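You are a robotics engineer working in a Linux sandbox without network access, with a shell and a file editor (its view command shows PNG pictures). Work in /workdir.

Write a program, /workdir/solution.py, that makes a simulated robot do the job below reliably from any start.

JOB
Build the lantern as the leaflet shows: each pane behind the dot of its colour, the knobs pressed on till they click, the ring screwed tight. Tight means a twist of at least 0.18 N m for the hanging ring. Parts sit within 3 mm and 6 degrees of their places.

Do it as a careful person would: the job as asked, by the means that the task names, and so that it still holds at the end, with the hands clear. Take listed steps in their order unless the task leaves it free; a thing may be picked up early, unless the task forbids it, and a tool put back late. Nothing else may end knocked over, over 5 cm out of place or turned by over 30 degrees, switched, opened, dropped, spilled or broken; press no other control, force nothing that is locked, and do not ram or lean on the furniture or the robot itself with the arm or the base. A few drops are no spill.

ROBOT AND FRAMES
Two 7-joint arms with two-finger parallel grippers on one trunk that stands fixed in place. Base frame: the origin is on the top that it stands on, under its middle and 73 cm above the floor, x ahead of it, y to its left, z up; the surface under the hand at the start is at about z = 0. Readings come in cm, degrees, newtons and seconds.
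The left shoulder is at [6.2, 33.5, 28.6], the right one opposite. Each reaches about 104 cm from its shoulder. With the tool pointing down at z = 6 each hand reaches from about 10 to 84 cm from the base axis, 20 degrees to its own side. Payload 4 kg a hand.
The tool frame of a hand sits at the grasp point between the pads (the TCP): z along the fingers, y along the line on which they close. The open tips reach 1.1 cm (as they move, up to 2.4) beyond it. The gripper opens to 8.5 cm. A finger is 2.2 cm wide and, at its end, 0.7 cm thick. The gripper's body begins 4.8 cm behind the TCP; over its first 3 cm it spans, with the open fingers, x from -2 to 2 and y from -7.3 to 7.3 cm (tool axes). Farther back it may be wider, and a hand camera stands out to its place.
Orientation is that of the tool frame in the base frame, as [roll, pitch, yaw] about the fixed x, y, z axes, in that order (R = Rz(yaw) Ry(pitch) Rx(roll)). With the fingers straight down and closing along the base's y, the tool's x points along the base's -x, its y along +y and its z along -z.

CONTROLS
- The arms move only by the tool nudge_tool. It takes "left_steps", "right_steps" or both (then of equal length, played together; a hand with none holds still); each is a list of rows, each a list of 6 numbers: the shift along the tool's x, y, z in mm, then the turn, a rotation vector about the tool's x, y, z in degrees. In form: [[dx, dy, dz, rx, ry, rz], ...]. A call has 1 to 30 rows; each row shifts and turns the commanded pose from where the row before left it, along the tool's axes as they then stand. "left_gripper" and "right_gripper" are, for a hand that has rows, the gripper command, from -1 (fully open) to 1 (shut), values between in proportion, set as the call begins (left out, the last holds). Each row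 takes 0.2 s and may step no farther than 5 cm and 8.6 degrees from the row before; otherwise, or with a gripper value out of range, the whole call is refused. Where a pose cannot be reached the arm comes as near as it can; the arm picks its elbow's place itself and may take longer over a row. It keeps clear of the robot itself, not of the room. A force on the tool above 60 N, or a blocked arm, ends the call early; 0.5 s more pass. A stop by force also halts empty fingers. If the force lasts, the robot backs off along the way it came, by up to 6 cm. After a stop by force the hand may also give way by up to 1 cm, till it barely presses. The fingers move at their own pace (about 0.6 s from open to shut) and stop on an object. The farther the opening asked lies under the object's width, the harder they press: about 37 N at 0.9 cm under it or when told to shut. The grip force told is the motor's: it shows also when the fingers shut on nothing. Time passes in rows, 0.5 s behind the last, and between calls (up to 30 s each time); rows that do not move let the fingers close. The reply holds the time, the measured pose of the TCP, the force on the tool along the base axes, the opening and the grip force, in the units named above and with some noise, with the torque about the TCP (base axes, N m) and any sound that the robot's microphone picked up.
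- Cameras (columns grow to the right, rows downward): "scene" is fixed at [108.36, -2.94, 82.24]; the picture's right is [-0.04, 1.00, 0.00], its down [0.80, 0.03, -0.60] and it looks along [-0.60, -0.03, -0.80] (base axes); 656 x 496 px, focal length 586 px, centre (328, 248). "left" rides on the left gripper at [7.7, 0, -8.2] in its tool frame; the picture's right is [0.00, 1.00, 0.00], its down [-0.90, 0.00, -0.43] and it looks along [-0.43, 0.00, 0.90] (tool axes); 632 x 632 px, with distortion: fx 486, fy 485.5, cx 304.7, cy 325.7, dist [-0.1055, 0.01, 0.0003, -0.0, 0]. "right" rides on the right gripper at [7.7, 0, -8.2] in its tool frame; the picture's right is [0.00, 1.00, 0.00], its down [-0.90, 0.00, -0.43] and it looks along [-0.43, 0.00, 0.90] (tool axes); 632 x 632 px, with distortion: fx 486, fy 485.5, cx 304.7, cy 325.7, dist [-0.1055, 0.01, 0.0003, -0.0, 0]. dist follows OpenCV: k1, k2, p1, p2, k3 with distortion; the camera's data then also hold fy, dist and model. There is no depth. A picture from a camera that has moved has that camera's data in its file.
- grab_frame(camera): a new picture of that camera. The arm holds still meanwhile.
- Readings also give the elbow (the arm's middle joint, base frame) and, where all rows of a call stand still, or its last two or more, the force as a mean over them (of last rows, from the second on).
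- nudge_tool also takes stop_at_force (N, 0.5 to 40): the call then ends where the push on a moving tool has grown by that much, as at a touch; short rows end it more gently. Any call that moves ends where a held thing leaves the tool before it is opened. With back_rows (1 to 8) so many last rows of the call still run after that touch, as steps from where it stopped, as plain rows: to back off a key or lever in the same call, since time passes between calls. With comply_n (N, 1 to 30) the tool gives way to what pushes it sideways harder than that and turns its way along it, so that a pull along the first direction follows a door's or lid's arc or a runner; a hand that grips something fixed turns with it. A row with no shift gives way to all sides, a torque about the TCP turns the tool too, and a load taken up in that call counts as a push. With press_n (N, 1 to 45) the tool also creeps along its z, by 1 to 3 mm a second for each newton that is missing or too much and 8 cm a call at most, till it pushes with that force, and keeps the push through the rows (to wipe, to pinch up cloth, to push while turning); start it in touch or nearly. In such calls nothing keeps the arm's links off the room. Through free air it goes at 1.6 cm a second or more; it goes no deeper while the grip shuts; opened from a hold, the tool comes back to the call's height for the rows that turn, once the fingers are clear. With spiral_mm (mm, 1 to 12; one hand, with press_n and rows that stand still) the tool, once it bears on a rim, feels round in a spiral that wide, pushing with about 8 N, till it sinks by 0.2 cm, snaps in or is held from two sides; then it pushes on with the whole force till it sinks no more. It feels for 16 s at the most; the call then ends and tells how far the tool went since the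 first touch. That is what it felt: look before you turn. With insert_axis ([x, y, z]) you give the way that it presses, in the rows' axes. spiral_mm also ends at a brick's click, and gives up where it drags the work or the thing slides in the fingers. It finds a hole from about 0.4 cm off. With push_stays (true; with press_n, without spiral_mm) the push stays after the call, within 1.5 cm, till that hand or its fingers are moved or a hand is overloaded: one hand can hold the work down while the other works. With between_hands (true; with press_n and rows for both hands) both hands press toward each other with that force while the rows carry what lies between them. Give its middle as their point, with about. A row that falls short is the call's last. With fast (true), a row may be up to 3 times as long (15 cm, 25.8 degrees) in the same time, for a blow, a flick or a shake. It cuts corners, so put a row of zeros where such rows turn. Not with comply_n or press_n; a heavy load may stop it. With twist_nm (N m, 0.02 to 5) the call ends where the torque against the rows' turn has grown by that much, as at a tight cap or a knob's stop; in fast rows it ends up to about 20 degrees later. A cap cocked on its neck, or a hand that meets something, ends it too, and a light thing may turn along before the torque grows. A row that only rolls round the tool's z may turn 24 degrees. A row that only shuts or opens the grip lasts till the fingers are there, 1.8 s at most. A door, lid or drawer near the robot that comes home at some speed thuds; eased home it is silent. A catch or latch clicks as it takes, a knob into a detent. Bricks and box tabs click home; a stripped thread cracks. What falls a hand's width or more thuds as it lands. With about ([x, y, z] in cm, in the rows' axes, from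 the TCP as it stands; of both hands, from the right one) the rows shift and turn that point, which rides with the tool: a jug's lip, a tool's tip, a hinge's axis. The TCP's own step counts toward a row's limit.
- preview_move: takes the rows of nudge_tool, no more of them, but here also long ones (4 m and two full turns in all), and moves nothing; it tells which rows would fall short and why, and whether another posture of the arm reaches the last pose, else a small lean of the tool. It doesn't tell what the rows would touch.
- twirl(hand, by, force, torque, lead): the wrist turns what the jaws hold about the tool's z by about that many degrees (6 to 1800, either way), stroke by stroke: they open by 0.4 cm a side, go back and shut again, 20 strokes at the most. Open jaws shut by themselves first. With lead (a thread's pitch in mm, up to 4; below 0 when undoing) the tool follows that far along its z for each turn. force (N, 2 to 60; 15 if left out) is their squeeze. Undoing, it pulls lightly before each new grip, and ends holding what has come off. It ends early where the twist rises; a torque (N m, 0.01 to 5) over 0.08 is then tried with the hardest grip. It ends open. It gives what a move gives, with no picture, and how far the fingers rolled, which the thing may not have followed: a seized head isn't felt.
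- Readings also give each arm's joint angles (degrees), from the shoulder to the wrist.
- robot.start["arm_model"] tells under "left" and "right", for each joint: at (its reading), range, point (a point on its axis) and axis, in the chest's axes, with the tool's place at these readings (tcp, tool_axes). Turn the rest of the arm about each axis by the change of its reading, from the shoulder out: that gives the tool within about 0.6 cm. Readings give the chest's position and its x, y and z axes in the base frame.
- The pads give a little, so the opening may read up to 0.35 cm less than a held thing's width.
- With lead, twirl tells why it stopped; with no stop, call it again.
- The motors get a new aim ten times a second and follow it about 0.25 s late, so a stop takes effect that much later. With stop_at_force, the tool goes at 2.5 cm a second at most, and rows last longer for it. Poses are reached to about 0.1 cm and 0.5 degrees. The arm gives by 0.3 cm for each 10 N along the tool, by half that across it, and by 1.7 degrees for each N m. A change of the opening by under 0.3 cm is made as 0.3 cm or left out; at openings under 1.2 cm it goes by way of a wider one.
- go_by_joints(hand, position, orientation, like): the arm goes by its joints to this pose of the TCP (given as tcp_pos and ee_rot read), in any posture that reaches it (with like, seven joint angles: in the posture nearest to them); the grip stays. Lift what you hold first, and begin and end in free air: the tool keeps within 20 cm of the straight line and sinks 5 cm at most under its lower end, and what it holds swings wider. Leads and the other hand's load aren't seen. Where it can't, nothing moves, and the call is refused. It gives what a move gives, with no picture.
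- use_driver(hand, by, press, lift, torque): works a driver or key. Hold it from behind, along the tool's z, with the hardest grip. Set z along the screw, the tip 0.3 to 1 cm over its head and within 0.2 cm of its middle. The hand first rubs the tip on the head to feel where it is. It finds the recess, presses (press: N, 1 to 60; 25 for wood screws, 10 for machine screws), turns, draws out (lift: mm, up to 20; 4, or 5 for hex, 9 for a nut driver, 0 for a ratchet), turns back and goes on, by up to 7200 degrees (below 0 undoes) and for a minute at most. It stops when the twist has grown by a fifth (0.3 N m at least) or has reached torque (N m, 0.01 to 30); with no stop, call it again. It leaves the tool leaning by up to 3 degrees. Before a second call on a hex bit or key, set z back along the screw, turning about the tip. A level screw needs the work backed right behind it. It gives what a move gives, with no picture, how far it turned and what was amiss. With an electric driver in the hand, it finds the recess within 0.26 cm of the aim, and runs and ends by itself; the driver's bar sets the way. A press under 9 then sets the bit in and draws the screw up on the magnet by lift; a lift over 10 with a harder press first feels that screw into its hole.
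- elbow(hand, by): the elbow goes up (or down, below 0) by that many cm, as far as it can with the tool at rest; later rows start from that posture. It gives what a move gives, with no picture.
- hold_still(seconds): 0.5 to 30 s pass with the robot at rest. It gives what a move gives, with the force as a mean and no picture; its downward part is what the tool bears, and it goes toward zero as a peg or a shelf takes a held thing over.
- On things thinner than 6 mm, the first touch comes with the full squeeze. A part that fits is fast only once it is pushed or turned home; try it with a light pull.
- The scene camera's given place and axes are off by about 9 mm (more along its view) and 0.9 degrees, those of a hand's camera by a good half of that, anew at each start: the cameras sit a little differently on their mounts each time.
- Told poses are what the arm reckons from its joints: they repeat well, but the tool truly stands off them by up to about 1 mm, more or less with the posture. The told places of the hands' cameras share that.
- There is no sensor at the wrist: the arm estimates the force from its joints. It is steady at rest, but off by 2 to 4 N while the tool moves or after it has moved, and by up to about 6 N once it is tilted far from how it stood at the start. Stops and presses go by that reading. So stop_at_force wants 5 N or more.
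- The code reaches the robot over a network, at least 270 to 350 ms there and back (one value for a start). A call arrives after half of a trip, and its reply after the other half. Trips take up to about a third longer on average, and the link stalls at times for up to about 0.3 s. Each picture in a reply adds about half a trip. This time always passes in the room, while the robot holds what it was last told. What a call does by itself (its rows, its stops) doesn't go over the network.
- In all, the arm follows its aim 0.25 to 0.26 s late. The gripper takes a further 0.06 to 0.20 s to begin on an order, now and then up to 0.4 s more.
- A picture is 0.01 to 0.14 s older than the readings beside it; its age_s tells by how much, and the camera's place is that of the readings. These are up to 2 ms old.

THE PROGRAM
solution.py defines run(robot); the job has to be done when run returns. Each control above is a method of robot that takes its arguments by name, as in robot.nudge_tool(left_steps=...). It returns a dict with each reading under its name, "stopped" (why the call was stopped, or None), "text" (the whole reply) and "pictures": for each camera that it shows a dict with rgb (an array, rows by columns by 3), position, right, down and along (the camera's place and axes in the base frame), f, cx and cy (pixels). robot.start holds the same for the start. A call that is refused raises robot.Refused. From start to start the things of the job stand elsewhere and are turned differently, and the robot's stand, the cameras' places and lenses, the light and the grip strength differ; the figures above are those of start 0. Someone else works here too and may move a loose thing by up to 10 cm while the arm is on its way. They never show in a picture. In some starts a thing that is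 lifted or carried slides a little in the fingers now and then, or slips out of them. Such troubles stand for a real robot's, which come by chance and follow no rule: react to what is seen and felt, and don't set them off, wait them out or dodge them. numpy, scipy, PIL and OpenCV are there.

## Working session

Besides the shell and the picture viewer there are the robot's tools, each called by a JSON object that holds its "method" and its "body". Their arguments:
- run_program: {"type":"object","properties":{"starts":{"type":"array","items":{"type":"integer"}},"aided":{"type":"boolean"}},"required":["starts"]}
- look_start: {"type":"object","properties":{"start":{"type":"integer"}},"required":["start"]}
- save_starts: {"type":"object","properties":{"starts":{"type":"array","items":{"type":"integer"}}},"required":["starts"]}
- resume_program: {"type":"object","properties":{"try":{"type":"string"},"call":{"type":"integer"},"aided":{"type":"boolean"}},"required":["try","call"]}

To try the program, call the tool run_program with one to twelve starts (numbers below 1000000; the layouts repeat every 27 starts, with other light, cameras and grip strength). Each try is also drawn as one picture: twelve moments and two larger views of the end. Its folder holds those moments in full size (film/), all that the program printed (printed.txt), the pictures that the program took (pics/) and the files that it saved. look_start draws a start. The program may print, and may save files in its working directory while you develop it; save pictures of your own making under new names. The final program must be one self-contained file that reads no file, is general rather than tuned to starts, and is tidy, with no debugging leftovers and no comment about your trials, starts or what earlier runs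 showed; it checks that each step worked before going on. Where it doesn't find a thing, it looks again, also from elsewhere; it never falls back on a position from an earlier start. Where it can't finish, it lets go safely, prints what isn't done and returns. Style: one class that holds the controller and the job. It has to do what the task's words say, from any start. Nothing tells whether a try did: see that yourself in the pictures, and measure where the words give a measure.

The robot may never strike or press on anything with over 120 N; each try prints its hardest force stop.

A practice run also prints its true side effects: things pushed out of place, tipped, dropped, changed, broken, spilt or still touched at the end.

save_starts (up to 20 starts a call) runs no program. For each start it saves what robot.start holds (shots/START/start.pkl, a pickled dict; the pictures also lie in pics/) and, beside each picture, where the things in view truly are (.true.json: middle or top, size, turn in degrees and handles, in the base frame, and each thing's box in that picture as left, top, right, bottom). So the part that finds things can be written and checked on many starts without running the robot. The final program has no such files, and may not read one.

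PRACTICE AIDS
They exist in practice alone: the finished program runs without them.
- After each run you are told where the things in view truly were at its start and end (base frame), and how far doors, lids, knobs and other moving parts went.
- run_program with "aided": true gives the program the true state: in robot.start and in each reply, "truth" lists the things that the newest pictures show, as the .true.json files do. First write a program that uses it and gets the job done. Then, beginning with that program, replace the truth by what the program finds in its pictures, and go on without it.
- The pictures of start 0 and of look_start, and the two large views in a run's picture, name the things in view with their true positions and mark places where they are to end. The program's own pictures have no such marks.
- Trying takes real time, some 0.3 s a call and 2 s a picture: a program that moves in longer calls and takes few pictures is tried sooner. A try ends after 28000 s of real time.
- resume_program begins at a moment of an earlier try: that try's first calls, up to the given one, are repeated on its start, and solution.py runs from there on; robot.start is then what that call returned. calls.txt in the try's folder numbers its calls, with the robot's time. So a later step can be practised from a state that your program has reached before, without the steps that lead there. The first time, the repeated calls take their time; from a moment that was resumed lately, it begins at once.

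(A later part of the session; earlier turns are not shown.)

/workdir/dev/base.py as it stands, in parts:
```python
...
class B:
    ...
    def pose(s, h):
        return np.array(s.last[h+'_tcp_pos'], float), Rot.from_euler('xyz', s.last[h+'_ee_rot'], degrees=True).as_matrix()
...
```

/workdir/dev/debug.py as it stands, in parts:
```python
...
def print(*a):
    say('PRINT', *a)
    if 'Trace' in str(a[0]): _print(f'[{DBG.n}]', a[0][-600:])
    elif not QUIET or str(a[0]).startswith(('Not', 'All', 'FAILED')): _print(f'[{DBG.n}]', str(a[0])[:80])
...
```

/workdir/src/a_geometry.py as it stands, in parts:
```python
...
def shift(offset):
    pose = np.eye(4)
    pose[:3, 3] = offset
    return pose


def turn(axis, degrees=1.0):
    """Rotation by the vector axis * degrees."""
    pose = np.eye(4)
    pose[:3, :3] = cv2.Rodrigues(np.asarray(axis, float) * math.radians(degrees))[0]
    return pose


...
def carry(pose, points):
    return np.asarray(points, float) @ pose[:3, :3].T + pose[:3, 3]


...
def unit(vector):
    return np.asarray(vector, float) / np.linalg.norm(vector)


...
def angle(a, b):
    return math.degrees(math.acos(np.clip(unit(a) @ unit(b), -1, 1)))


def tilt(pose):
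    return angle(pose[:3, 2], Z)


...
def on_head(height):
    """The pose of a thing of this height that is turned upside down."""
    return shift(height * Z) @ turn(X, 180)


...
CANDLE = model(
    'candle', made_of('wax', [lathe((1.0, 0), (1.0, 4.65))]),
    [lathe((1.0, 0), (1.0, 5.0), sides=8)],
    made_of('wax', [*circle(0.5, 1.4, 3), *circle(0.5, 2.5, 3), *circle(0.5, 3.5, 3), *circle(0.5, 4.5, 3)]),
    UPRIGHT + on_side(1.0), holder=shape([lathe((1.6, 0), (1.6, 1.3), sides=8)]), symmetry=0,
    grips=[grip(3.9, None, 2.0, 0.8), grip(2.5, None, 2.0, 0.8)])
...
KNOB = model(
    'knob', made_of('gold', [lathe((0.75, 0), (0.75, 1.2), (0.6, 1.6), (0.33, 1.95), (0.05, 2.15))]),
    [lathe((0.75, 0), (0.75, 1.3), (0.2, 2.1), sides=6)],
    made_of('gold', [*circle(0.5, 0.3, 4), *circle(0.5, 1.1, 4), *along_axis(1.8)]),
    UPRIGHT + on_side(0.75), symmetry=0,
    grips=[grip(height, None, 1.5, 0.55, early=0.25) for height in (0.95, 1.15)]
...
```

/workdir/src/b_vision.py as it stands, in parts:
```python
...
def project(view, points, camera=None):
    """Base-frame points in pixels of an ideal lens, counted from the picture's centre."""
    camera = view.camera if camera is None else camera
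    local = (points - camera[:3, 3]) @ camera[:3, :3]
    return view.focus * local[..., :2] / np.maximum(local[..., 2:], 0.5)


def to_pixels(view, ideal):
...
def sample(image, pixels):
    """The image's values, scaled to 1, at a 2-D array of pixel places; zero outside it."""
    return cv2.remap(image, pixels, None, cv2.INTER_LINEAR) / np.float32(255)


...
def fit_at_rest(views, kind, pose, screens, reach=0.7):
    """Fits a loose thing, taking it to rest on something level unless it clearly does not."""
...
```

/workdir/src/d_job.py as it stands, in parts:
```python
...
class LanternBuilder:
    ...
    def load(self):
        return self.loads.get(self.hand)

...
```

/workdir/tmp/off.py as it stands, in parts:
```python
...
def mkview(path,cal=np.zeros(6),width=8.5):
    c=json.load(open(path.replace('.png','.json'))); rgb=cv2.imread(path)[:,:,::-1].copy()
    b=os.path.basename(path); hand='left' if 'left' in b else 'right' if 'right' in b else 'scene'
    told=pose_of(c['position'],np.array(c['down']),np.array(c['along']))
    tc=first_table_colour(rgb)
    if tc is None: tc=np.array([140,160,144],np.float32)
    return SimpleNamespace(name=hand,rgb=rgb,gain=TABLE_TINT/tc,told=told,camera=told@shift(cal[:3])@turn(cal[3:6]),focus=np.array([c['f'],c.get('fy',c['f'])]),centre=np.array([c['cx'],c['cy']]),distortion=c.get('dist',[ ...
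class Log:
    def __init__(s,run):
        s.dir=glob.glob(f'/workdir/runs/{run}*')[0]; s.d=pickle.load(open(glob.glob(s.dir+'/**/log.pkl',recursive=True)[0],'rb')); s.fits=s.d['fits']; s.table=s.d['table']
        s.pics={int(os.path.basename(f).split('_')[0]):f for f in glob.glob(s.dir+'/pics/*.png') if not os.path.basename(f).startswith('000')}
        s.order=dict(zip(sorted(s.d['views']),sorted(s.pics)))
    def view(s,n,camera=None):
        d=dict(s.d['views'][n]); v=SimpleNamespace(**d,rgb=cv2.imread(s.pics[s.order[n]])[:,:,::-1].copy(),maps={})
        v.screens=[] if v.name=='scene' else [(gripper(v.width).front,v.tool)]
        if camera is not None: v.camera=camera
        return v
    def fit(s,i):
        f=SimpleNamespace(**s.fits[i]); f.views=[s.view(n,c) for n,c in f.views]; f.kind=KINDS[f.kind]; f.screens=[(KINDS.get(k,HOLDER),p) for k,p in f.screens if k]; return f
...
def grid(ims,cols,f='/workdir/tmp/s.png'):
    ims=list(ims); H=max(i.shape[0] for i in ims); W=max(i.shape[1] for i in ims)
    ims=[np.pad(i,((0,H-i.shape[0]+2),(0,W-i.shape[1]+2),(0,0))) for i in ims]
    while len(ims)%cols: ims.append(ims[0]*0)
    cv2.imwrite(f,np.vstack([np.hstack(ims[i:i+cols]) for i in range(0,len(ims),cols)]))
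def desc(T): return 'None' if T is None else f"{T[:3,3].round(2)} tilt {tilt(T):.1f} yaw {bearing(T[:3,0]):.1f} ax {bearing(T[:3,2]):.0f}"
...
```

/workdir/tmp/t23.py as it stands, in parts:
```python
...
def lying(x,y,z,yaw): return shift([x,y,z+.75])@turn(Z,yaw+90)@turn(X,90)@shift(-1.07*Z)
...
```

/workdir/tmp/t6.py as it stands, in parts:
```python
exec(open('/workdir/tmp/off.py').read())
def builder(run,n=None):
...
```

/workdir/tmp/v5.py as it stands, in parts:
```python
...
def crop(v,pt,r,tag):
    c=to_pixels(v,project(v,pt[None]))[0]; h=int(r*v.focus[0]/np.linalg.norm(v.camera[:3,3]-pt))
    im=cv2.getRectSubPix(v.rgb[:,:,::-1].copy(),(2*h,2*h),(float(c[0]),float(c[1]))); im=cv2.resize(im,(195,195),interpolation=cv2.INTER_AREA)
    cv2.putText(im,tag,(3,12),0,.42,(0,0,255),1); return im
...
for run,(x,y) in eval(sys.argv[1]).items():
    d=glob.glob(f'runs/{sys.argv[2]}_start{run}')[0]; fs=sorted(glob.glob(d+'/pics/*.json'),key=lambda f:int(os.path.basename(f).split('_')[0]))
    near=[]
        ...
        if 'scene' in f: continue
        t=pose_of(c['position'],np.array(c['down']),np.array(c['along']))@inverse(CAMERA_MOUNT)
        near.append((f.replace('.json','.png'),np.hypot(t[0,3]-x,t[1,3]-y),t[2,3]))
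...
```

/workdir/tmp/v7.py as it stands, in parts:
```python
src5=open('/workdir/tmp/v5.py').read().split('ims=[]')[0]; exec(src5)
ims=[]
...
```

```bash
cd /workdir && sed -n 59,300p src/b_vision.py
```

```text
def ramp(values, zero, one):
    return np.clip((values - zero) / (one - zero), 0, 1)


def band(values, low, high, soft):
    return ramp(values, low - soft, low) * ramp(values, high + soft, high)


def colours(rgb):
    """A picture's colours at evenly spread places, and their hues: each divided by its green."""
    pixels = cv2.blur(rgb, (7, 7))[::4, ::4].reshape(-1, 3).astype(np.float32) + 1
    return pixels, pixels / pixels[:, 1:2]


def table_colour(rgb, expected, least=0.08):
    """The colour of the mint table top in a picture, or None if less than this share of it shows the table."""
    pixels, hues = colours(rgb)
    mint = (np.abs(hues - expected / expected[1]).max(axis=1) < 0.06) & (pixels[:, 1] > 0.55 * expected[1])
    return np.median(pixels[mint], axis=0) if mint.mean() > least else None


def first_table_colour(rgb):
    """The table's colour in a picture of unknown cast: that of the least red of the large pale areas."""
    pixels, hues = colours(rgb)
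    pale = (hues[:, 0] > 0.62) & (np.abs(hues[:, 2] - 0.92) < 0.2) & (pixels[:, 1] > 0.8 * pixels[:, 1].mean())
    least_red = np.argsort(np.where(pale, hues[:, 0], math.inf))[:len(pixels) // 14]
    return table_colour(rgb, np.median(pixels[least_red], axis=0), 0)


def likeness(view, material):
    """For each pixel, from 0 to 255, how much it looks like a material."""
    if material not in view.maps:
        r, g, b = cv2.split(cv2.GaussianBlur(view.rgb.astype(np.float32), (3, 3), 0.6) * view.gain)
        top = np.maximum(np.maximum(r, g), b) + 0.04
        view.maps[material] = (255 * MATERIALS[material]((r - g) / top, (g - b) / top, g)).astype(np.uint8)
    return view.maps[material]


def project(view, points, camera=None):
    """Base-frame points in pixels of an ideal lens, counted from the picture's centre."""
    camera = view.camera if camera is None else camera
    local = (points - camera[:3, 3]) @ camera[:3, :3]
    return view.focus * local[..., :2] / np.maximum(local[..., 2:], 0.5)


def to_pixels(view, ideal):
    k1, k2, p1, p2, _ = view.distortion
    x, y = np.moveaxis(ideal / view.focus, -1, 0)
    r2 = np.minimum(x * x + y * y, 2.0)
    scale = 1 + k1 * r2 + k2 * r2 * r2
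    bent = [x * scale + 2 * p1 * x * y + p2 * (r2 + 2 * x * x), y * scale + p1 * (r2 + 2 * y * y) + 2 * p2 * x * y]
    return (np.stack(bent, axis=-1) * view.focus + view.centre).astype(np.float32)


def sample(image, pixels):
    """The image's values, scaled to 1, at a 2-D array of pixel places; zero outside it."""
    return cv2.remap(image, pixels, None, cv2.INTER_LINEAR) / np.float32(255)


def uncovered(view, screens):
    """Where a picture shows none of these (shape, pose) pairs."""
    free = np.full(view.rgb.shape[:2], 255, np.uint8)
    for thing, pose in screens + view.screens:
        for piece in thing.bulk:
            pixels = to_pixels(view, project(view, carry(pose, piece))).clip(-3000, 3000)
            cv2.fillConvexPoly(free, cv2.convexHull(pixels.round().astype(np.int32)), 0)
    return cv2.erode(free, np.ones((7, 7)))


def outline(view, kind, pose, spacing=3.0):
    """Points of a thing's outline in a picture: in its own frame, with normals and materials."""
    ideal = project(view, carry(pose, kind.points)).clip(-2000, 2000)
    corner = np.clip(ideal.min(axis=0), -450, 450) - 4
    size = (np.clip(ideal.max(axis=0), -450, 450) + 5 - corner).astype(int)
    ideal = (ideal - corner).astype(np.float32)
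    materials = list(dict.fromkeys(material for material, _, _ in kind.pieces))
    masks = np.zeros((len(materials), size[1] * 2, size[0] * 2), np.uint8)
    edges = []
    for material, first, last in kind.pieces:
        hull = cv2.convexHull(ideal[first:last], returnPoints=False)[:, 0] + first
        cv2.fillConvexPoly(masks[materials.index(material)], (ideal[hull] * 32).astype(np.int32), 1, shift=4)
        edges += zip(hull, [*hull[1:], hull[0]], itertools.repeat(materials.index(material)))
    a, b, numbers = np.array(edges).T
    step = ideal[b] - ideal[a]
    length = np.minimum(np.linalg.norm(step, axis=1), 1000)
    ends = np.cumsum(length)
    places = np.arange(spacing / 2, ends[-1], spacing)
    edge = np.searchsorted(ends, places)
    share = 1 - (ends[edge] - places)[:, None] / length[edge, None]
    normals = step[edge, ::-1] * [1, -1] / np.linalg.norm(step[edge], axis=1)[:, None]
    column, row = np.round(2 * (ideal[a[edge]] + share * step[edge] + 1.2 * normals)).astype(int).T
    keep = (column >= 0) & (row >= 0) & (column < masks.shape[2]) & (row < masks.shape[1])
    keep[keep] = masks[numbers[edge][keep], row[keep], column[keep]] == 0
    points = kind.points[a[edge]] * (1 - share) + kind.points[b[edge]] * share
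    return points[keep], normals[keep], np.array(materials)[numbers[edge][keep]]


def match_edges(view, kind, pose, reach, screens):
    """Looks across a thing's expected outline, up to reach cm, for the edge of its material."""
    from_below = kind.underside and (view.camera - pose)[:3, 3] @ pose[:3, 2] < 0
    points, normals, materials = outline(view, kind.underside if from_below else kind, pose)
    world = carry(pose, points)
    ideal = project(view, world)
    pixels = to_pixels(view, ideal)
    keep = np.all((pixels > 6) & (pixels < np.array(view.rgb.shape[1::-1]) - 7), axis=1)
    for thing, place in screens + view.screens + ([(kind, pose)] if kind.opaque else []):
        local = inverse(place)
        keep[keep] = ~behind(thing.body, carry(local, view.camera[:3, 3]), carry(local, world[keep]))
    points, normals, materials, ideal = points[keep], normals[keep], materials[keep], ideal[keep]
    zoom = view.focus[0] / distance(view.camera, pose)
    reach = int(np.clip(round(reach * zoom), 3, 24))
    offsets = np.arange(-reach - 3, reach + 4.0)
    profiles = np.zeros((len(points), len(offsets)), np.float32)
    lines = to_pixels(view, ideal[:, None] + normals[:, None] * offsets[:, None])
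    for material in set(materials):
        profiles[materials == material] = sample(likeness(view, material), lines[materials == material])
    fall = ndimage.correlate1d(profiles, np.array([0.4, 0.6, 0, -0.6, -0.4]), axis=1)[:, 2:-2]
    best = np.argmax(fall[:, 1:-1] * (1 - 0.4 * np.abs(offsets[3:-3]) / (reach + 1)), axis=1)
    before, peak, after = (fall[np.arange(len(best)), best + i] for i in range(3))
    offset = best - reach + np.clip((after - before) / (2 * np.maximum(2 * peak - before - after, 1e-3)), -0.5, 0.5)
    weight = ramp(peak, 0.15, 0.45)
    return SimpleNamespace(view=view, points=points, normals=normals, reach=reach, weight=weight,
                           found=ideal + normals * offset[:, None],
                           borne=weight * ramp(np.abs(offset) / max(1, 0.04 * zoom), 2.5, 1.2))


def misfit(match, pose, camera=None):
    """How many pixels the outline at a pose lies off the matched edges."""
    return np.sum((project(match.view, carry(pose, match.points), camera) - match.found) * match.normals, axis=1)


def robust_fit(errors, weights, values, slack, scale):
    """Gauss-Newton steps that shrink errors(values), heed outliers little and keep values near zero."""
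    for _ in range(3):
        error = errors(values)
        slopes = np.column_stack([(errors(values + 0.01 * e) - error) / 0.01 for e in np.eye(len(values))])
        weighted = slopes.T * (0.3 * weights / (1 + (error / scale) ** 2) ** 2)
        stiffness = np.diag(1 / np.square(slack))
        values = values - np.linalg.solve(weighted @ slopes + stiffness, weighted @ error + stiffness @ values)
    return values


def agreement(views, kind, pose, screens, reach=0.12, doubt=8):
    """The share of a thing's visible outline that the pictures bear out; so many points are counted
    against it in any case."""
    borne = np.concatenate([match_edges(view, kind, pose, reach, screens).borne for view in views])
    return float(borne.sum() / (len(borne) + doubt))


def fit(views, kind, pose, slack, screens, hinge=None, reach=0.7):
    """Fits a thing's pose to pictures. slack: how far it may well shift along and turn about the axes
    of hinge. A seventh unknown takes up by how many pixels the pictures swell its outline."""
    hinge = shift(pose[:3, 3]) if hinge is None else hinge
    local = inverse(hinge) @ pose

    def posed(values):
        return hinge @ shift(values[:3]) @ turn(values[3:6]) @ local

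    values = np.zeros(7)
    for span in np.geomspace(reach, 0.1, 5):
        matches = [match_edges(view, kind, posed(values), span, screens) for view in views]
        values = robust_fit(
            lambda v: np.concatenate([misfit(match, posed(v)) for match in matches]) + v[6],
            np.concatenate([match.weight for match in matches]), values, (*slack, 0.7),
            np.concatenate([np.full(len(match.weight), 0.5 * match.reach) for match in matches]))
    return posed(values), agreement(views, kind, posed(values), screens)


def window(centre, radius):
    """The part of the grid round a point."""
    return GRID[np.abs(GRID[:, 0, 0] - centre[0]) < radius][:, np.abs(GRID[0, :, 1] - centre[1]) < radius]


def cells(points):
    """The grid cells under points."""
    index = np.round((np.asarray(points)[..., :2] - GRID[0, 0, :2]) / CELL).astype(int)
    return tuple(np.moveaxis(np.clip(index, 0, np.array(GRID.shape[:2]) - 1), -1, 0))


def disc(radius):
    size = 2 * round(radius / CELL) + 1
    return cv2.getStructuringElement(cv2.MORPH_ELLIPSE, (size, size))


def layers(views, grid, screens):
    """Returns layer(material, level): a map that tells for each cell of a grid, at the height
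    level * CELL, how much the pictures agree on that material there."""
    masks = [uncovered(view, screens) for view in views]

    @functools.lru_cache(maxsize=None)
    def layer(material, level):
        pixels = [to_pixels(view, project(view, grid + level * CELL * Z)) for view in views]
        seen = [sample(mask, places) for mask, places in zip(masks, pixels)]
        votes = sum(sample(likeness(view, material), p) * s for view, p, s in zip(views, pixels, seen))
        return votes / np.maximum(sum(seen), min(2, len(views)))
    return layer


def guesses(layer, grid, kind, region, supports, fallen=False):
    """Poses within a region of a grid where a thing's core points lie in its materials, best first."""
    found = []
    for rest, support in itertools.product(kind.rests + (kind.falls if fallen else []), supports):
        score = np.zeros(region.shape, np.float32)
        for material, point in kind.core:
            i, j, level = np.round((carry(rest, point) + support * Z) / CELL).astype(int)
            score += np.roll(layer(material, level), (-i, -j), axis=(0, 1))
        score = (cv2.GaussianBlur(score, (3, 3), 0.6) - 0.7 * cv2.blur(score, (15, 15))) * region / len(kind.core)
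        for _ in range(3 if len(kind.rests) > 3 else 8):
            i, j = np.unravel_index(np.argmax(score), score.shape)
            found.append((score[i, j], shift(grid[i, j] + support * Z) @ rest))
            score[max(i - 5, 0):i + 6, max(j - 5, 0):j + 6] = 0
    return [pose for score, pose in sorted(found, key=lambda f: -f[0]) if score > 0.1]


def with_holder(kind, pose, screens):
    """The screens, and the holder that may hide the foot of a standing thing."""
    return screens + [(kind.holder, pose)] if kind.holder and tilt(pose) < 12 else screens


def settled(kind, pose):
    """The nearest pose in which a thing rests on the table, a board or the frame's base."""
    rest = min(kind.rests, key=lambda rest: abs(tilt(rest) - tilt(pose)))
    axis, middle = 0 if stands(rest) else 2, kind.corners.mean(axis=0)
    rest = turn(Z, bearing(pose[:3, axis]) - bearing(rest[:3, axis])) @ rest
    offset = carry(pose, middle) - carry(rest, middle)
    return moved(rest, [*offset[:2], min((0.0, BOARD, FLOOR), key=lambda level: abs(level - offset[2]))])


def fit_at_rest(views, kind, pose, screens, reach=0.7):
    """Fits a loose thing, taking it to rest on something level unless it clearly does not."""
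    screens = with_holder(kind, pose, screens)
    slack = (1, 1, 0.5, 10, 10, 20) if len(views) > 1 else (1, 1, 0.02, 0.2, 0.2, 20)
    pose, quality = fit(views, kind, pose, slack, screens, reach=reach)
    rest = settled(kind, pose)
    if abs(tilt(rest) - tilt(pose)) < 15 and distance(rest, pose) < 0.9:
        rest, borne = fit(views, kind, rest, (1, 1, 0.03, 0.01, 0.01, 20), screens, reach=0.3)
        if borne > quality - 0.06:
            return rest, borne
    return pose, quality


def detect(views, kind, grid, region, screens, fallen, last):
```

View /workdir/tmp/s1.png

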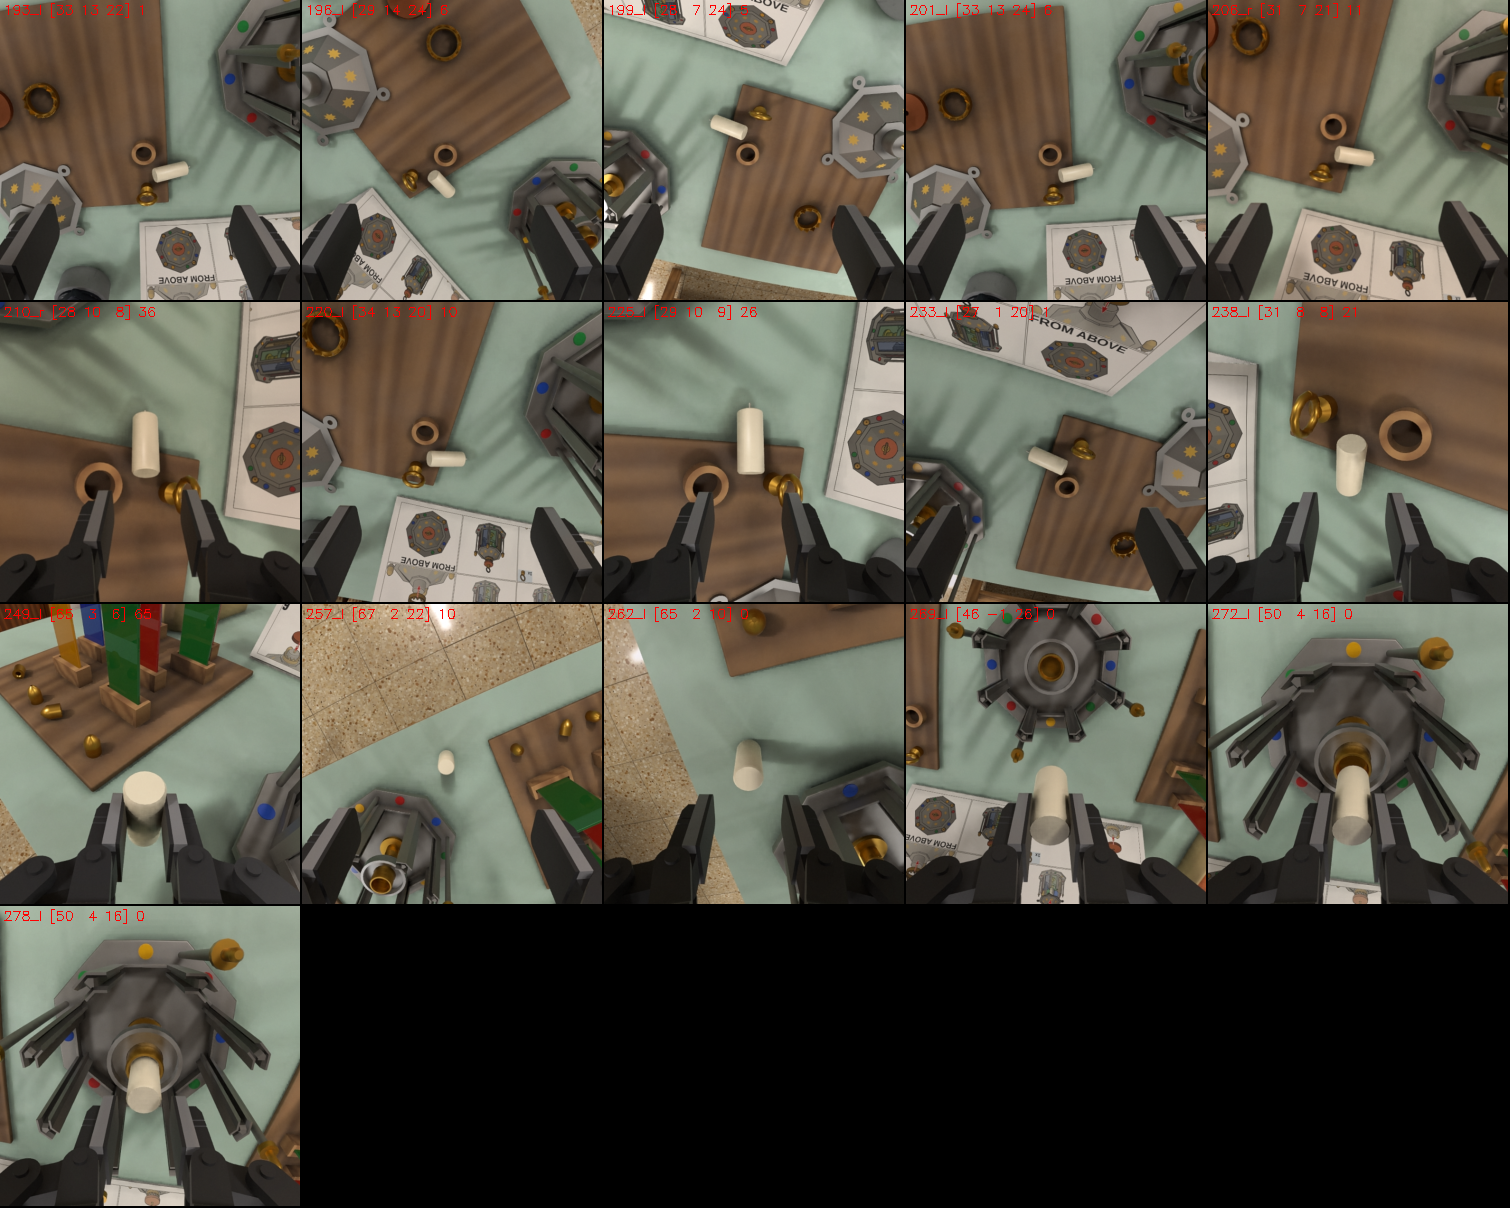

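View /workdir/tmp/s.png

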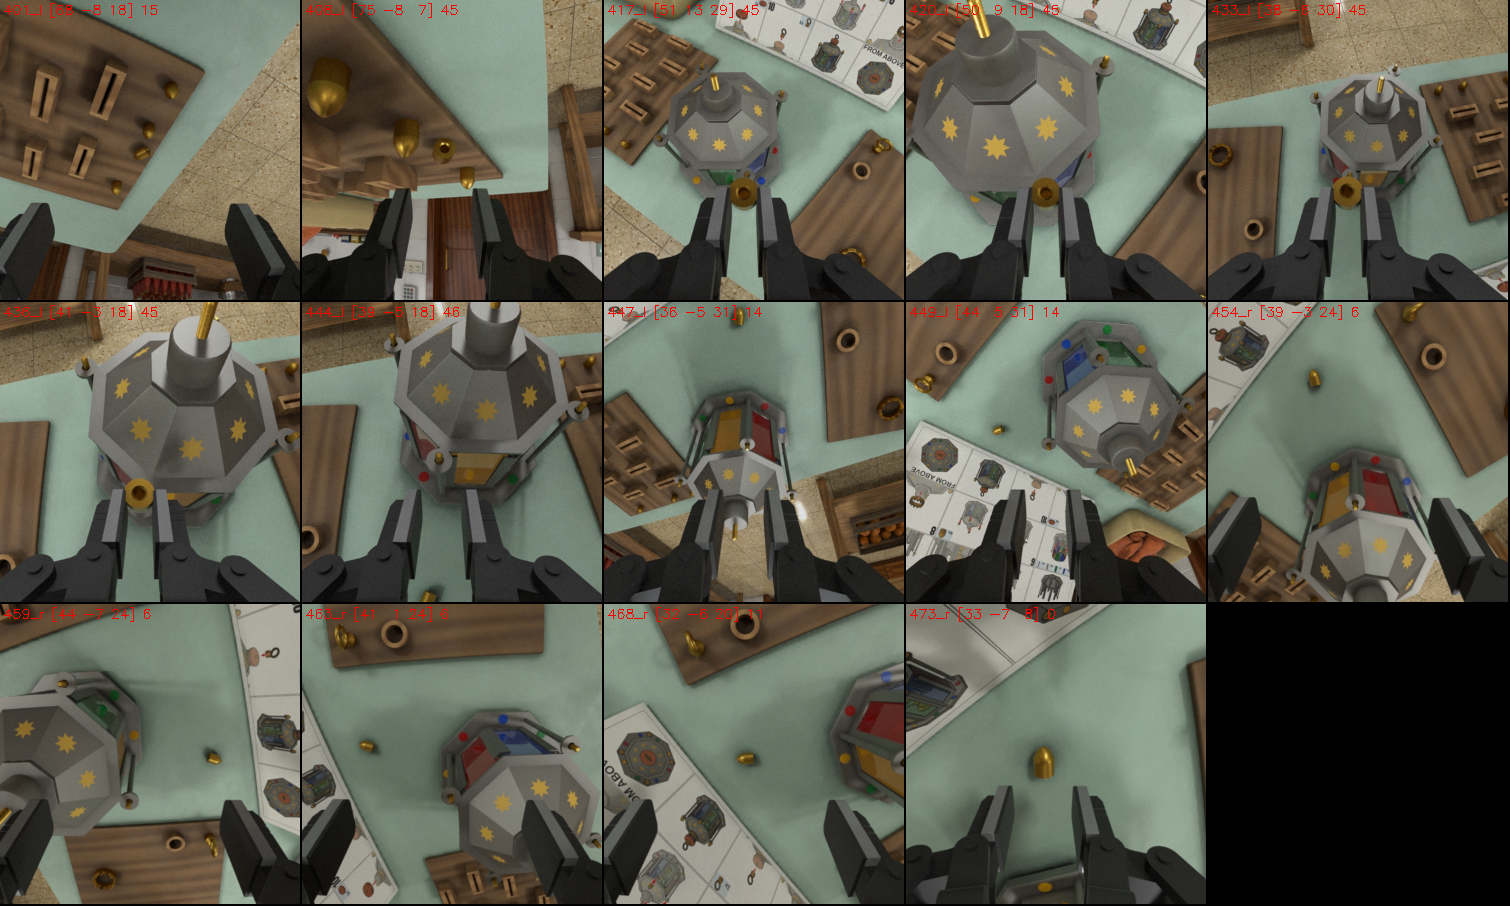

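```bash
cd /workdir && python3 - <<'E'
import json,glob,collections
S=collections.defaultdict(set)
for f in glob.glob('shots/*/pics/*scene.true.json'):
    d=json.load(open(f)); d=d if isinstance(d,list) else d.get('things',d)
    for t in d:
        if t['name']=='lantern candle': S[int(f.split('/')[1])%27].add(str({k:v for k,v in t.items() if k not in('name','box') and 'box' not in k}))
for k in sorted(S): print(k,list(S[k])[0][:140])
E
cat > tmp/w1.py <<'E'
exec(open('/workdir/tmp/off.py').read())
out=[]
for d in sorted(glob.glob('runs/0[123]*')):
    if not os.path.exists(d+'/log.pkl') or not glob.glob(d+'/pics/*.png'): continue
    try:
        L=Log(os.path.basename(d)); seen={}
        for i,f in enumerate(L.fits):
            if f['kind'] in ('candle','knob') and f['hinge'] is None and 60<tilt(f['out'])<120 and f['q']>.5 and len(f['views'])<=2:
                n=f['views'][-1][0]; seen[n,f['kind']]=i
        for (n,k),i in seen.items():
            f=L.fit(i); out.append(dict(run=os.path.basename(d),n=n,kind=k,i=i,nv=len(f.views)))
    except Exception as e: print(d,repr(e)[:50])
pickle.dump(out,open('tmp/lying.pkl','wb'))
import collections; print(collections.Counter((o['kind'],o['nv']) for o in out)); print([(o['run'],o['n']) for o in out if o['kind']=='candle'])
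E
python3 tmp/w1.py
```

```text
0 {'centre': [25.4, 18.0, 3.3], 'size': [2.0, 2.0, 5.0], 'yaw': 104.0, 'tilt': 0, 'foot_top_z': [0.8, 5.8]}
1 {'centre': [28.8, 15.5, 3.3], 'size': [2.0, 2.0, 5.0], 'yaw': -133.0, 'tilt': 0, 'foot_top_z': [0.8, 5.8]}
2 {'centre': [44.8, 13.8, 3.3], 'size': [2.0, 2.0, 5.0], 'yaw': 163.0, 'tilt': 0, 'foot_top_z': [0.8, 5.8]}
3 {'centre': [43.1, 9.8, 3.3], 'size': [2.0, 2.0, 5.0], 'yaw': 95.0, 'tilt': 0, 'foot_top_z': [0.8, 5.8]}
4 {'centre': [45.4, 8.2, 3.3], 'size': [2.0, 2.0, 5.0], 'yaw': 93.0, 'tilt': 0, 'foot_top_z': [0.8, 5.8]}
5 {'centre': [40.1, 12.5, 3.3], 'size': [2.0, 2.0, 5.0], 'yaw': -42.0, 'tilt': 0, 'foot_top_z': [0.8, 5.8]}
6 {'centre': [33.4, 6.8, 1.0], 'size': [2.0, 2.0, 5.0], 'yaw': -135.0, 'tilt': 90, 'foot_top_z': [-0.4, 2.3]}
7 {'centre': [29.6, 7.7, 3.3], 'size': [2.0, 2.0, 5.0], 'yaw': 124.0, 'tilt': 0, 'foot_top_z': [0.8, 5.8]}
8 {'centre': [44.5, 16.4, 3.3], 'size': [2.0, 2.0, 5.0], 'yaw': 171.0, 'tilt': 0, 'foot_top_z': [0.8, 5.8]}
9 {'centre': [31.5, 21.1, 3.3], 'size': [2.0, 2.0, 5.0], 'yaw': -13.0, 'tilt': 0, 'foot_top_z': [0.8, 5.8]}
10 {'centre': [27.9, 13.2, 3.3], 'size': [2.0, 2.0, 5.0], 'yaw': -129.0, 'tilt': 0, 'foot_top_z': [0.8, 5.8]}
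11 {'centre': [30.7, 9.2, 3.3], 'size': [2.0, 2.0, 5.0], 'yaw': 131.0, 'tilt': 0, 'foot_top_z': [0.8, 5.8]}
12 {'centre': [44.3, 9.5, 3.3], 'size': [2.0, 2.0, 5.0], 'yaw': -72.0, 'tilt': 0, 'foot_top_z': [0.8, 5.8]}
13 {'centre': [29.6, 10.0, 3.3], 'size': [2.0, 2.0, 5.0], 'yaw': 135.0, 'tilt': 0, 'foot_top_z': [0.8, 5.8]}
14 {'centre': [27.5, 7.7, 3.3], 'size': [2.0, 2.0, 5.0], 'yaw': 162.0, 'tilt': 0, 'foot_top_z': [0.8, 5.8]}
15 {'centre': [43.0, 11.2, 3.3], 'size': [2.0, 2.0, 5.0], 'yaw': 90.0, 'tilt': 0, 'foot_top_z': [0.8, 5.8]}
16 {'centre': [34.2, 16.8, 3.3], 'size': [2.0, 2.0, 5.0], 'yaw': 53.0, 'tilt': 0, 'foot_top_z': [0.8, 5.8]}
17 {'centre': [30.3, 6.4, 3.3], 'size': [2.0, 2.0, 5.0], 'yaw': -72.0, 'tilt': 0, 'foot_top_z': [0.8, 5.8]}
18 {'centre': [27.7, 12.0, 3.3], 'size': [2.0, 2.0, 5.0], 'yaw': -154.0, 'tilt': 0, 'foot_top_z': [0.8, 5.8]}
19 {'centre': [39.5, 15.3, 3.3], 'size': [2.0, 2.0, 5.0], 'yaw': 62.0, 'tilt': 0, 'foot_top_z': [0.8, 5.8]}
20 {'centre': [29.6, 10.0, 3.3], 'size': [2.0, 2.0, 5.0], 'yaw': 135.0, 'tilt': 0, 'foot_top_z': [0.8, 5.8]}
21 {'centre': [27.3, 9.0, 3.3], 'size': [2.0, 2.0, 5.0], 'yaw': -157.0, 'tilt': 0, 'foot_top_z': [0.8, 5.8]}
22 {'centre': [31.1, 9.6, 3.3], 'size': [2.0, 2.0, 5.0], 'yaw': 135.0, 'tilt': 0, 'foot_top_z': [0.8, 5.8]}
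23 {'centre': [44.9, 14.4, 3.3], 'size': [2.0, 2.0, 5.0], 'yaw': 38.0, 'tilt': 0, 'foot_top_z': [0.8, 5.8]}
24 {'centre': [29.6, 10.0, 3.3], 'size': [2.0, 2.0, 5.0], 'yaw': 135.0, 'tilt': 0, 'foot_top_z': [0.8, 5.8]}
25 {'centre': [51.2, 13.4, 3.3], 'size': [2.0, 2.0, 5.0], 'yaw': -177.0, 'tilt': 0, 'foot_top_z': [0.8, 5.8]}
26 {'centre': [29.6, 14.1, 3.3], 'size': [2.0, 2.0, 5.0], 'yaw': -166.0, 'tilt': 0, 'foot_top_z': [0.8, 5.8]}
Counter({('knob', 1): 107, ('knob', 2): 102, ('candle', 1): 3, ('candle', 2): 3})
[('023_start87', 114), ('023_start87', 118), ('023_start87', 134), ('023_start87', 139), ('024_start114', 113), ('024_start114', 117)]
```

```bash
cd /workdir && cat > tmp/w2.py <<'E'
exec(open('/workdir/tmp/v5.py').read().split('ims=[]')[0])
ims=[]
for d in sorted(glob.glob('runs/0*')):
    s=int(d.split('start')[1])
    if s%27!=6 and s!=50044: continue
    p=np.array([33.4,6.8,1.]) if s!=50044 else np.array([30,6.3,1.4])
    k=0
    for f in sorted(glob.glob(d+'/pics/*.json')):
        n=int(os.path.basename(f).split('_')[0]); c=json.load(open(f))
        if 'scene' in f or 'true' in f or n>(170 if s!=50044 else 240) or n<100: continue
        r=p-c['position']
        if np.linalg.norm(r)<32 and angle(r,np.array(c['along']))<(12 if np.linalg.norm(r)<24 else 4): ims.append(cv2.resize(crop(mkview(f.replace('.json','.png')),p,3.6,f'{d[5:8]} {s} {n}'),(250,250),interpolation=cv2.INTER_CUBIC))
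grid(ims,6)
E
python3 tmp/w2.py
```

```text
(no output)
```

View /workdir/tmp/s.png

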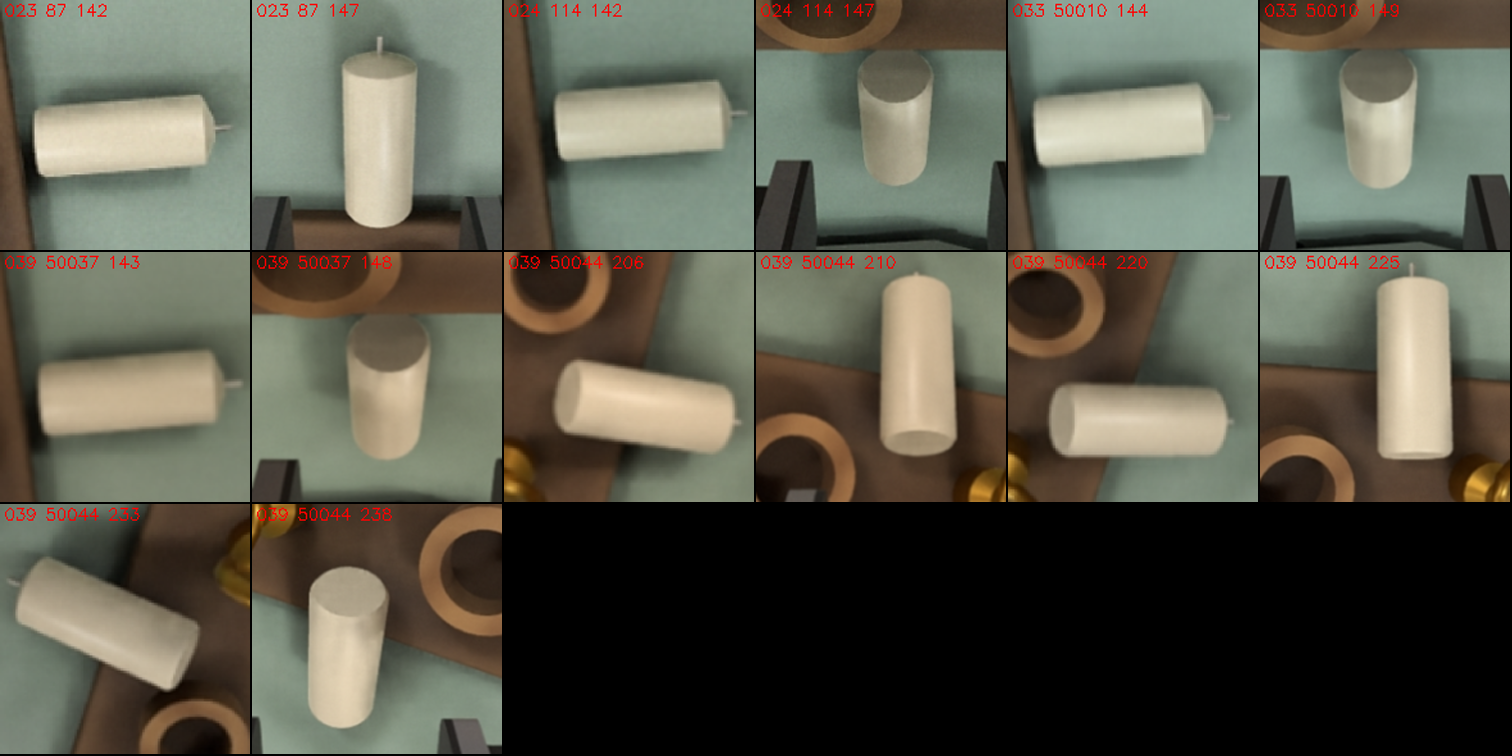

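```bash
cd /workdir && cat > tmp/w3.py <<'E'
exec(open('/workdir/tmp/off.py').read())
def wick_contrast(view, pose):
    points = carry(pose, np.outer(np.linspace(5.1, 5.4, 7), Z))
    across = unit(np.cross(pose[:3, 2], points[0] - view.camera[:3, 3]))
    pixels = to_pixels(view, project(view, points[:, None] + np.outer(np.linspace(-0.4, 0.4, 21), across)))
    profile = np.log(sample(view.rgb, pixels).mean(axis=0) + 0.2)
    middle = profile[5:-5]
    return math.sqrt(max(0.0, np.max(np.sum((middle - profile[:-10]) * (middle - profile[10:]), axis=1))))
if sys.argv[1]=='c':
  for d,ns in (('023_start87',(142,147)),('024_start114',(142,147)),('033_start50010',(144,149)),('039_start50037',(143,148)),('039_start50044',(196,199,201,206,210,220,225,233,238))):
    for n in ns:
        v=mkview(glob.glob(f'runs/{d}/pics/{n}*.png')[0]); p=[33.4,6.8,1.] if '44' not in d else [30,6.3,1.4]
        sl=0 if '44' not in d else 12
        P,q=max((fit([v],CANDLE,shift(p)@turn(Z,y)@turn(X,90+sl)@shift(-2.3*Z),(1,1,.02,.2,.2,20),[]) for y in range(0,360,30)),key=lambda f:f[1])
        if P[0,2]<0: P=P@on_head(4.65)
        print(d,n,desc(P),'q %.2f'%q,'wick %.3f other %.3f'%(wick_contrast(v,P),wick_contrast(v,P@on_head(4.65))))
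  vals=[]
  for d in sorted(glob.glob('runs/0[23]*')):
    if not os.path.exists(d+'/log.pkl') or not glob.glob(d+'/pics/*.png'): continue
    L=Log(os.path.basename(d)); I=[i for i,f in enumerate(L.fits) if f['kind']=='candle' and f['hinge'] is None and f['out'][2,3]>7]
    if I: f=L.fit(I[-1]); vals.append(round(wick_contrast(f.views[-1],f.out),3))
  print(sorted(vals))
  for n,p in ((262,[65,2,0]),(278,[50,4.1,7.8])):
    v=mkview(glob.glob(f'runs/039_start50044/pics/{n}*.png')[0]); P,q=fit([v],CANDLE,shift(p),(1,1,.3,1,1,1),[]); print(n,q,wick_contrast(v,P))
else:
  res=[]
  for o in pickle.load(open('tmp/lying.pkl','rb')):
    if o['kind']!='knob' or o['nv']!=1: continue
    f=Log(o['run']).fit(o['i']); v=f.views[0]
    qs=[fit_at_rest(f.views,KNOB,P,f.screens)[1] for P in (f.out,f.out@on_head(2.1))]
    res.append((round(qs[0]-qs[1],2),round(qs[0],2),round(angle(f.out[:3,2],v.camera[:3,3]-f.out[:3,3])),o['run'],o['n']))
  res.sort(); print(res[:14]); print([r[0] for r in res])
  v=mkview('runs/039_start50038/pics/401_left.png')
  r=v.camera[:3,:3]@np.array([(142/300*632-v.centre[0])/486,(153/300*632-v.centre[1])/486,1]); p=v.camera[:3,3]+r*(1.55-v.camera[2,3])/r[2]
  for y in range(0,360,30):
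    P,q=fit_at_rest([v],KNOB,shift(p)@turn(Z,y)@turn(X,90)@shift(-Z),[]); print(desc(P),round(q,2))
E
python3 tmp/w3.py c > tmp/a.txt 2>&1 & python3 tmp/w3.py k > tmp/b.txt 2>&1; wait; cat tmp/a.txt tmp/b.txt
```

```text
023_start87 142 [31.35  8.29  1.  ] tilt 90.0 yaw -133.8 ax -44 q 0.79 wick 0.384 other 0.066
023_start87 147 [31.31  8.79  1.  ] tilt 90.0 yaw -134.8 ax -45 q 0.91 wick 0.696 other 0.048
024_start114 142 [32.05  8.31  1.  ] tilt 90.0 yaw 44.8 ax -45 q 0.83 wick 0.358 other 0.059
024_start114 147 [32.04  8.75  1.  ] tilt 90.1 yaw 45.1 ax -45 q 0.70 wick 0.000 other 0.030
033_start50010 144 [31.49  8.69  1.  ] tilt 90.0 yaw -134.2 ax -44 q 0.81 wick 0.225 other 0.026
033_start50010 149 [31.64  8.34  0.99] tilt 90.1 yaw 44.9 ax -45 q 0.86 wick 0.021 other 0.000
039_start50037 143 [31.33  8.12  1.  ] tilt 90.0 yaw 45.2 ax -45 q 0.76 wick 0.259 other 0.027
039_start50037 148 [31.07  6.17  1.  ] tilt 90.0 yaw 138.1 ax 48 q 0.30 wick 0.000 other 0.008
039_start50044 196 [28.11  6.27  1.88] tilt 102.0 yaw 46.3 ax -44 q 0.87 wick 0.039 other 0.065
039_start50044 199 [28.74  7.53  1.88] tilt 102.0 yaw 40.5 ax -49 q 0.75 wick 0.155 other 0.000
039_start50044 201 [27.53  6.61  1.88] tilt 102.0 yaw 48.4 ax -42 q 0.76 wick 0.308 other 0.024
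039_start50044 206 [28.23  6.86  1.88] tilt 102.0 yaw 47.0 ax -43 q 0.74 wick 0.330 other 0.000
039_start50044 210 [28.09  6.83  1.88] tilt 102.0 yaw 45.4 ax -45 q 0.48 wick 0.181 other 0.000
039_start50044 220 [27.54  6.36  1.88] tilt 102.0 yaw 50.7 ax -39 q 0.73 wick 0.216 other 0.000
039_start50044 225 [27.73  6.76  0.92] tilt 78.0 yaw -124.4 ax -34 q 0.34 wick 0.431 other 0.000
039_start50044 233 [28.83  7.82  1.88] tilt 102.0 yaw 38.7 ax -51 q 0.72 wick 0.223 other 0.000
039_start50044 238 [28.56  6.6   1.88] tilt 102.1 yaw 45.6 ax -44 q 0.72 wick 0.017 other 0.091
[0.007, 0.022, 0.032, 0.071, 0.084, 0.085, 0.102, 0.104, 0.104, 0.108, 0.118, 0.12, 0.13, 0.16, 0.181, 0.185, 0.206, 0.207, 0.21, 0.221, 0.244, 0.244, 0.27, 0.271, 0.294, 0.329, 0.33, 0.341, 0.35, 0.363, 0.39, 0.392, 0.396, 0.402, 0.417, 0.433, 0.434, 0.438, 0.443, 0.459, 0.463, 0.471, 0.495, 0.528, 0.533, 0.545, 0.753, 0.803]
262 0.9109230588491147 0.0
278 0.656156999402606 0.009195828023618091
[(0.04, 0.8, 52, '024_start115', 352), (0.11, 0.77, 127, '032_start1069', 389), (0.11, 0.79, 129, '023_start16', 363), (0.11, 0.81, 57, '024_start117', 420), (0.13, 0.77, 128, '026_start132', 492), (0.13, 0.78, 128, '026_start124', 369), (0.13, 0.8, 122, '023_start14', 393), (0.14, 0.79, 67, '024_start114', 404), (0.14, 0.8, 122, '032_start1066', 524), (0.14, 0.8, 124, '023_start78', 503), (0.16, 0.81, 121, '026_start148', 469), (0.17, 0.81, 119, '024_start117', 374), (0.18, 0.8, 118, '032_start1066', 473), (0.19, 0.78, 104, '032_start1066', 411)]
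[0.04, 0.11, 0.11, 0.11, 0.13, 0.13, 0.13, 0.14, 0.14, 0.14, 0.16, 0.17, 0.18, 0.19, 0.19, 0.19, 0.19, 0.2, 0.2, 0.21, 0.21, 0.21, 0.22, 0.22, 0.22, 0.23, 0.23, 0.23, 0.24, 0.24, 0.25, 0.25, 0.25, 0.25, 0.26, 0.26, 0.26, 0.26, 0.26, 0.26, 0.27, 0.27, 0.27, 0.27, 0.27, 0.27, 0.27, 0.27, 0.28, 0.28, 0.28, 0.28, 0.28, 0.28, 0.28, 0.28, 0.29, 0.3, 0.3, 0.3, 0.3, 0.3, 0.3, 0.3, 0.3, 0.3, 0.31, 0.31, 0.31, 0.31, 0.31, 0.31, 0.31, 0.31, 0.31, 0.31, 0.32, 0.32, 0.32, 0.32, 0.32, 0.32, 0.32, 0.32, 0.33, 0.33, 0.33, 0.33, 0.33, 0.33, 0.33, 0.34, 0.34, 0.35, 0.35, 0.36, 0.36, 0.36, 0.36, 0.37, 0.37, 0.37, 0.37, 0.37, 0.37, 0.38, 0.38]
[ 76.27 -11.28   1.55] tilt 90.0 yaw 13.5 ax -77 0.81
[ 76.27 -11.28   1.55] tilt 90.0 yaw 13.5 ax -76 0.81
[ 76.27 -11.28   1.55] tilt 90.0 yaw 13.6 ax -76 0.81
[ 75.96 -11.83   1.55] tilt 90.0 yaw 88.7 ax -1 0.41
[ 75.91 -12.9    1.55] tilt 90.0 yaw 153.4 ax 63 0.43
[ 76.29 -12.99   1.55] tilt 90.0 yaw 170.6 ax 81 0.51
[ 76.77 -12.86   1.55] tilt 90.0 yaw -156.9 ax 113 0.6
[ 76.81 -12.86   1.55] tilt 90.0 yaw -155.0 ax 115 0.61
[ 76.82 -12.86   1.55] tilt 90.0 yaw -154.4 ax 116 0.6
[ 76.8  -11.78   1.55] tilt 90.0 yaw -80.4 ax -170 0.34
[ 76.58 -11.17   1.55] tilt 90.0 yaw -3.3 ax -93 0.6
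[ 76.27 -11.28   1.55] tilt 90.0 yaw 13.4 ax -77 0.81
```

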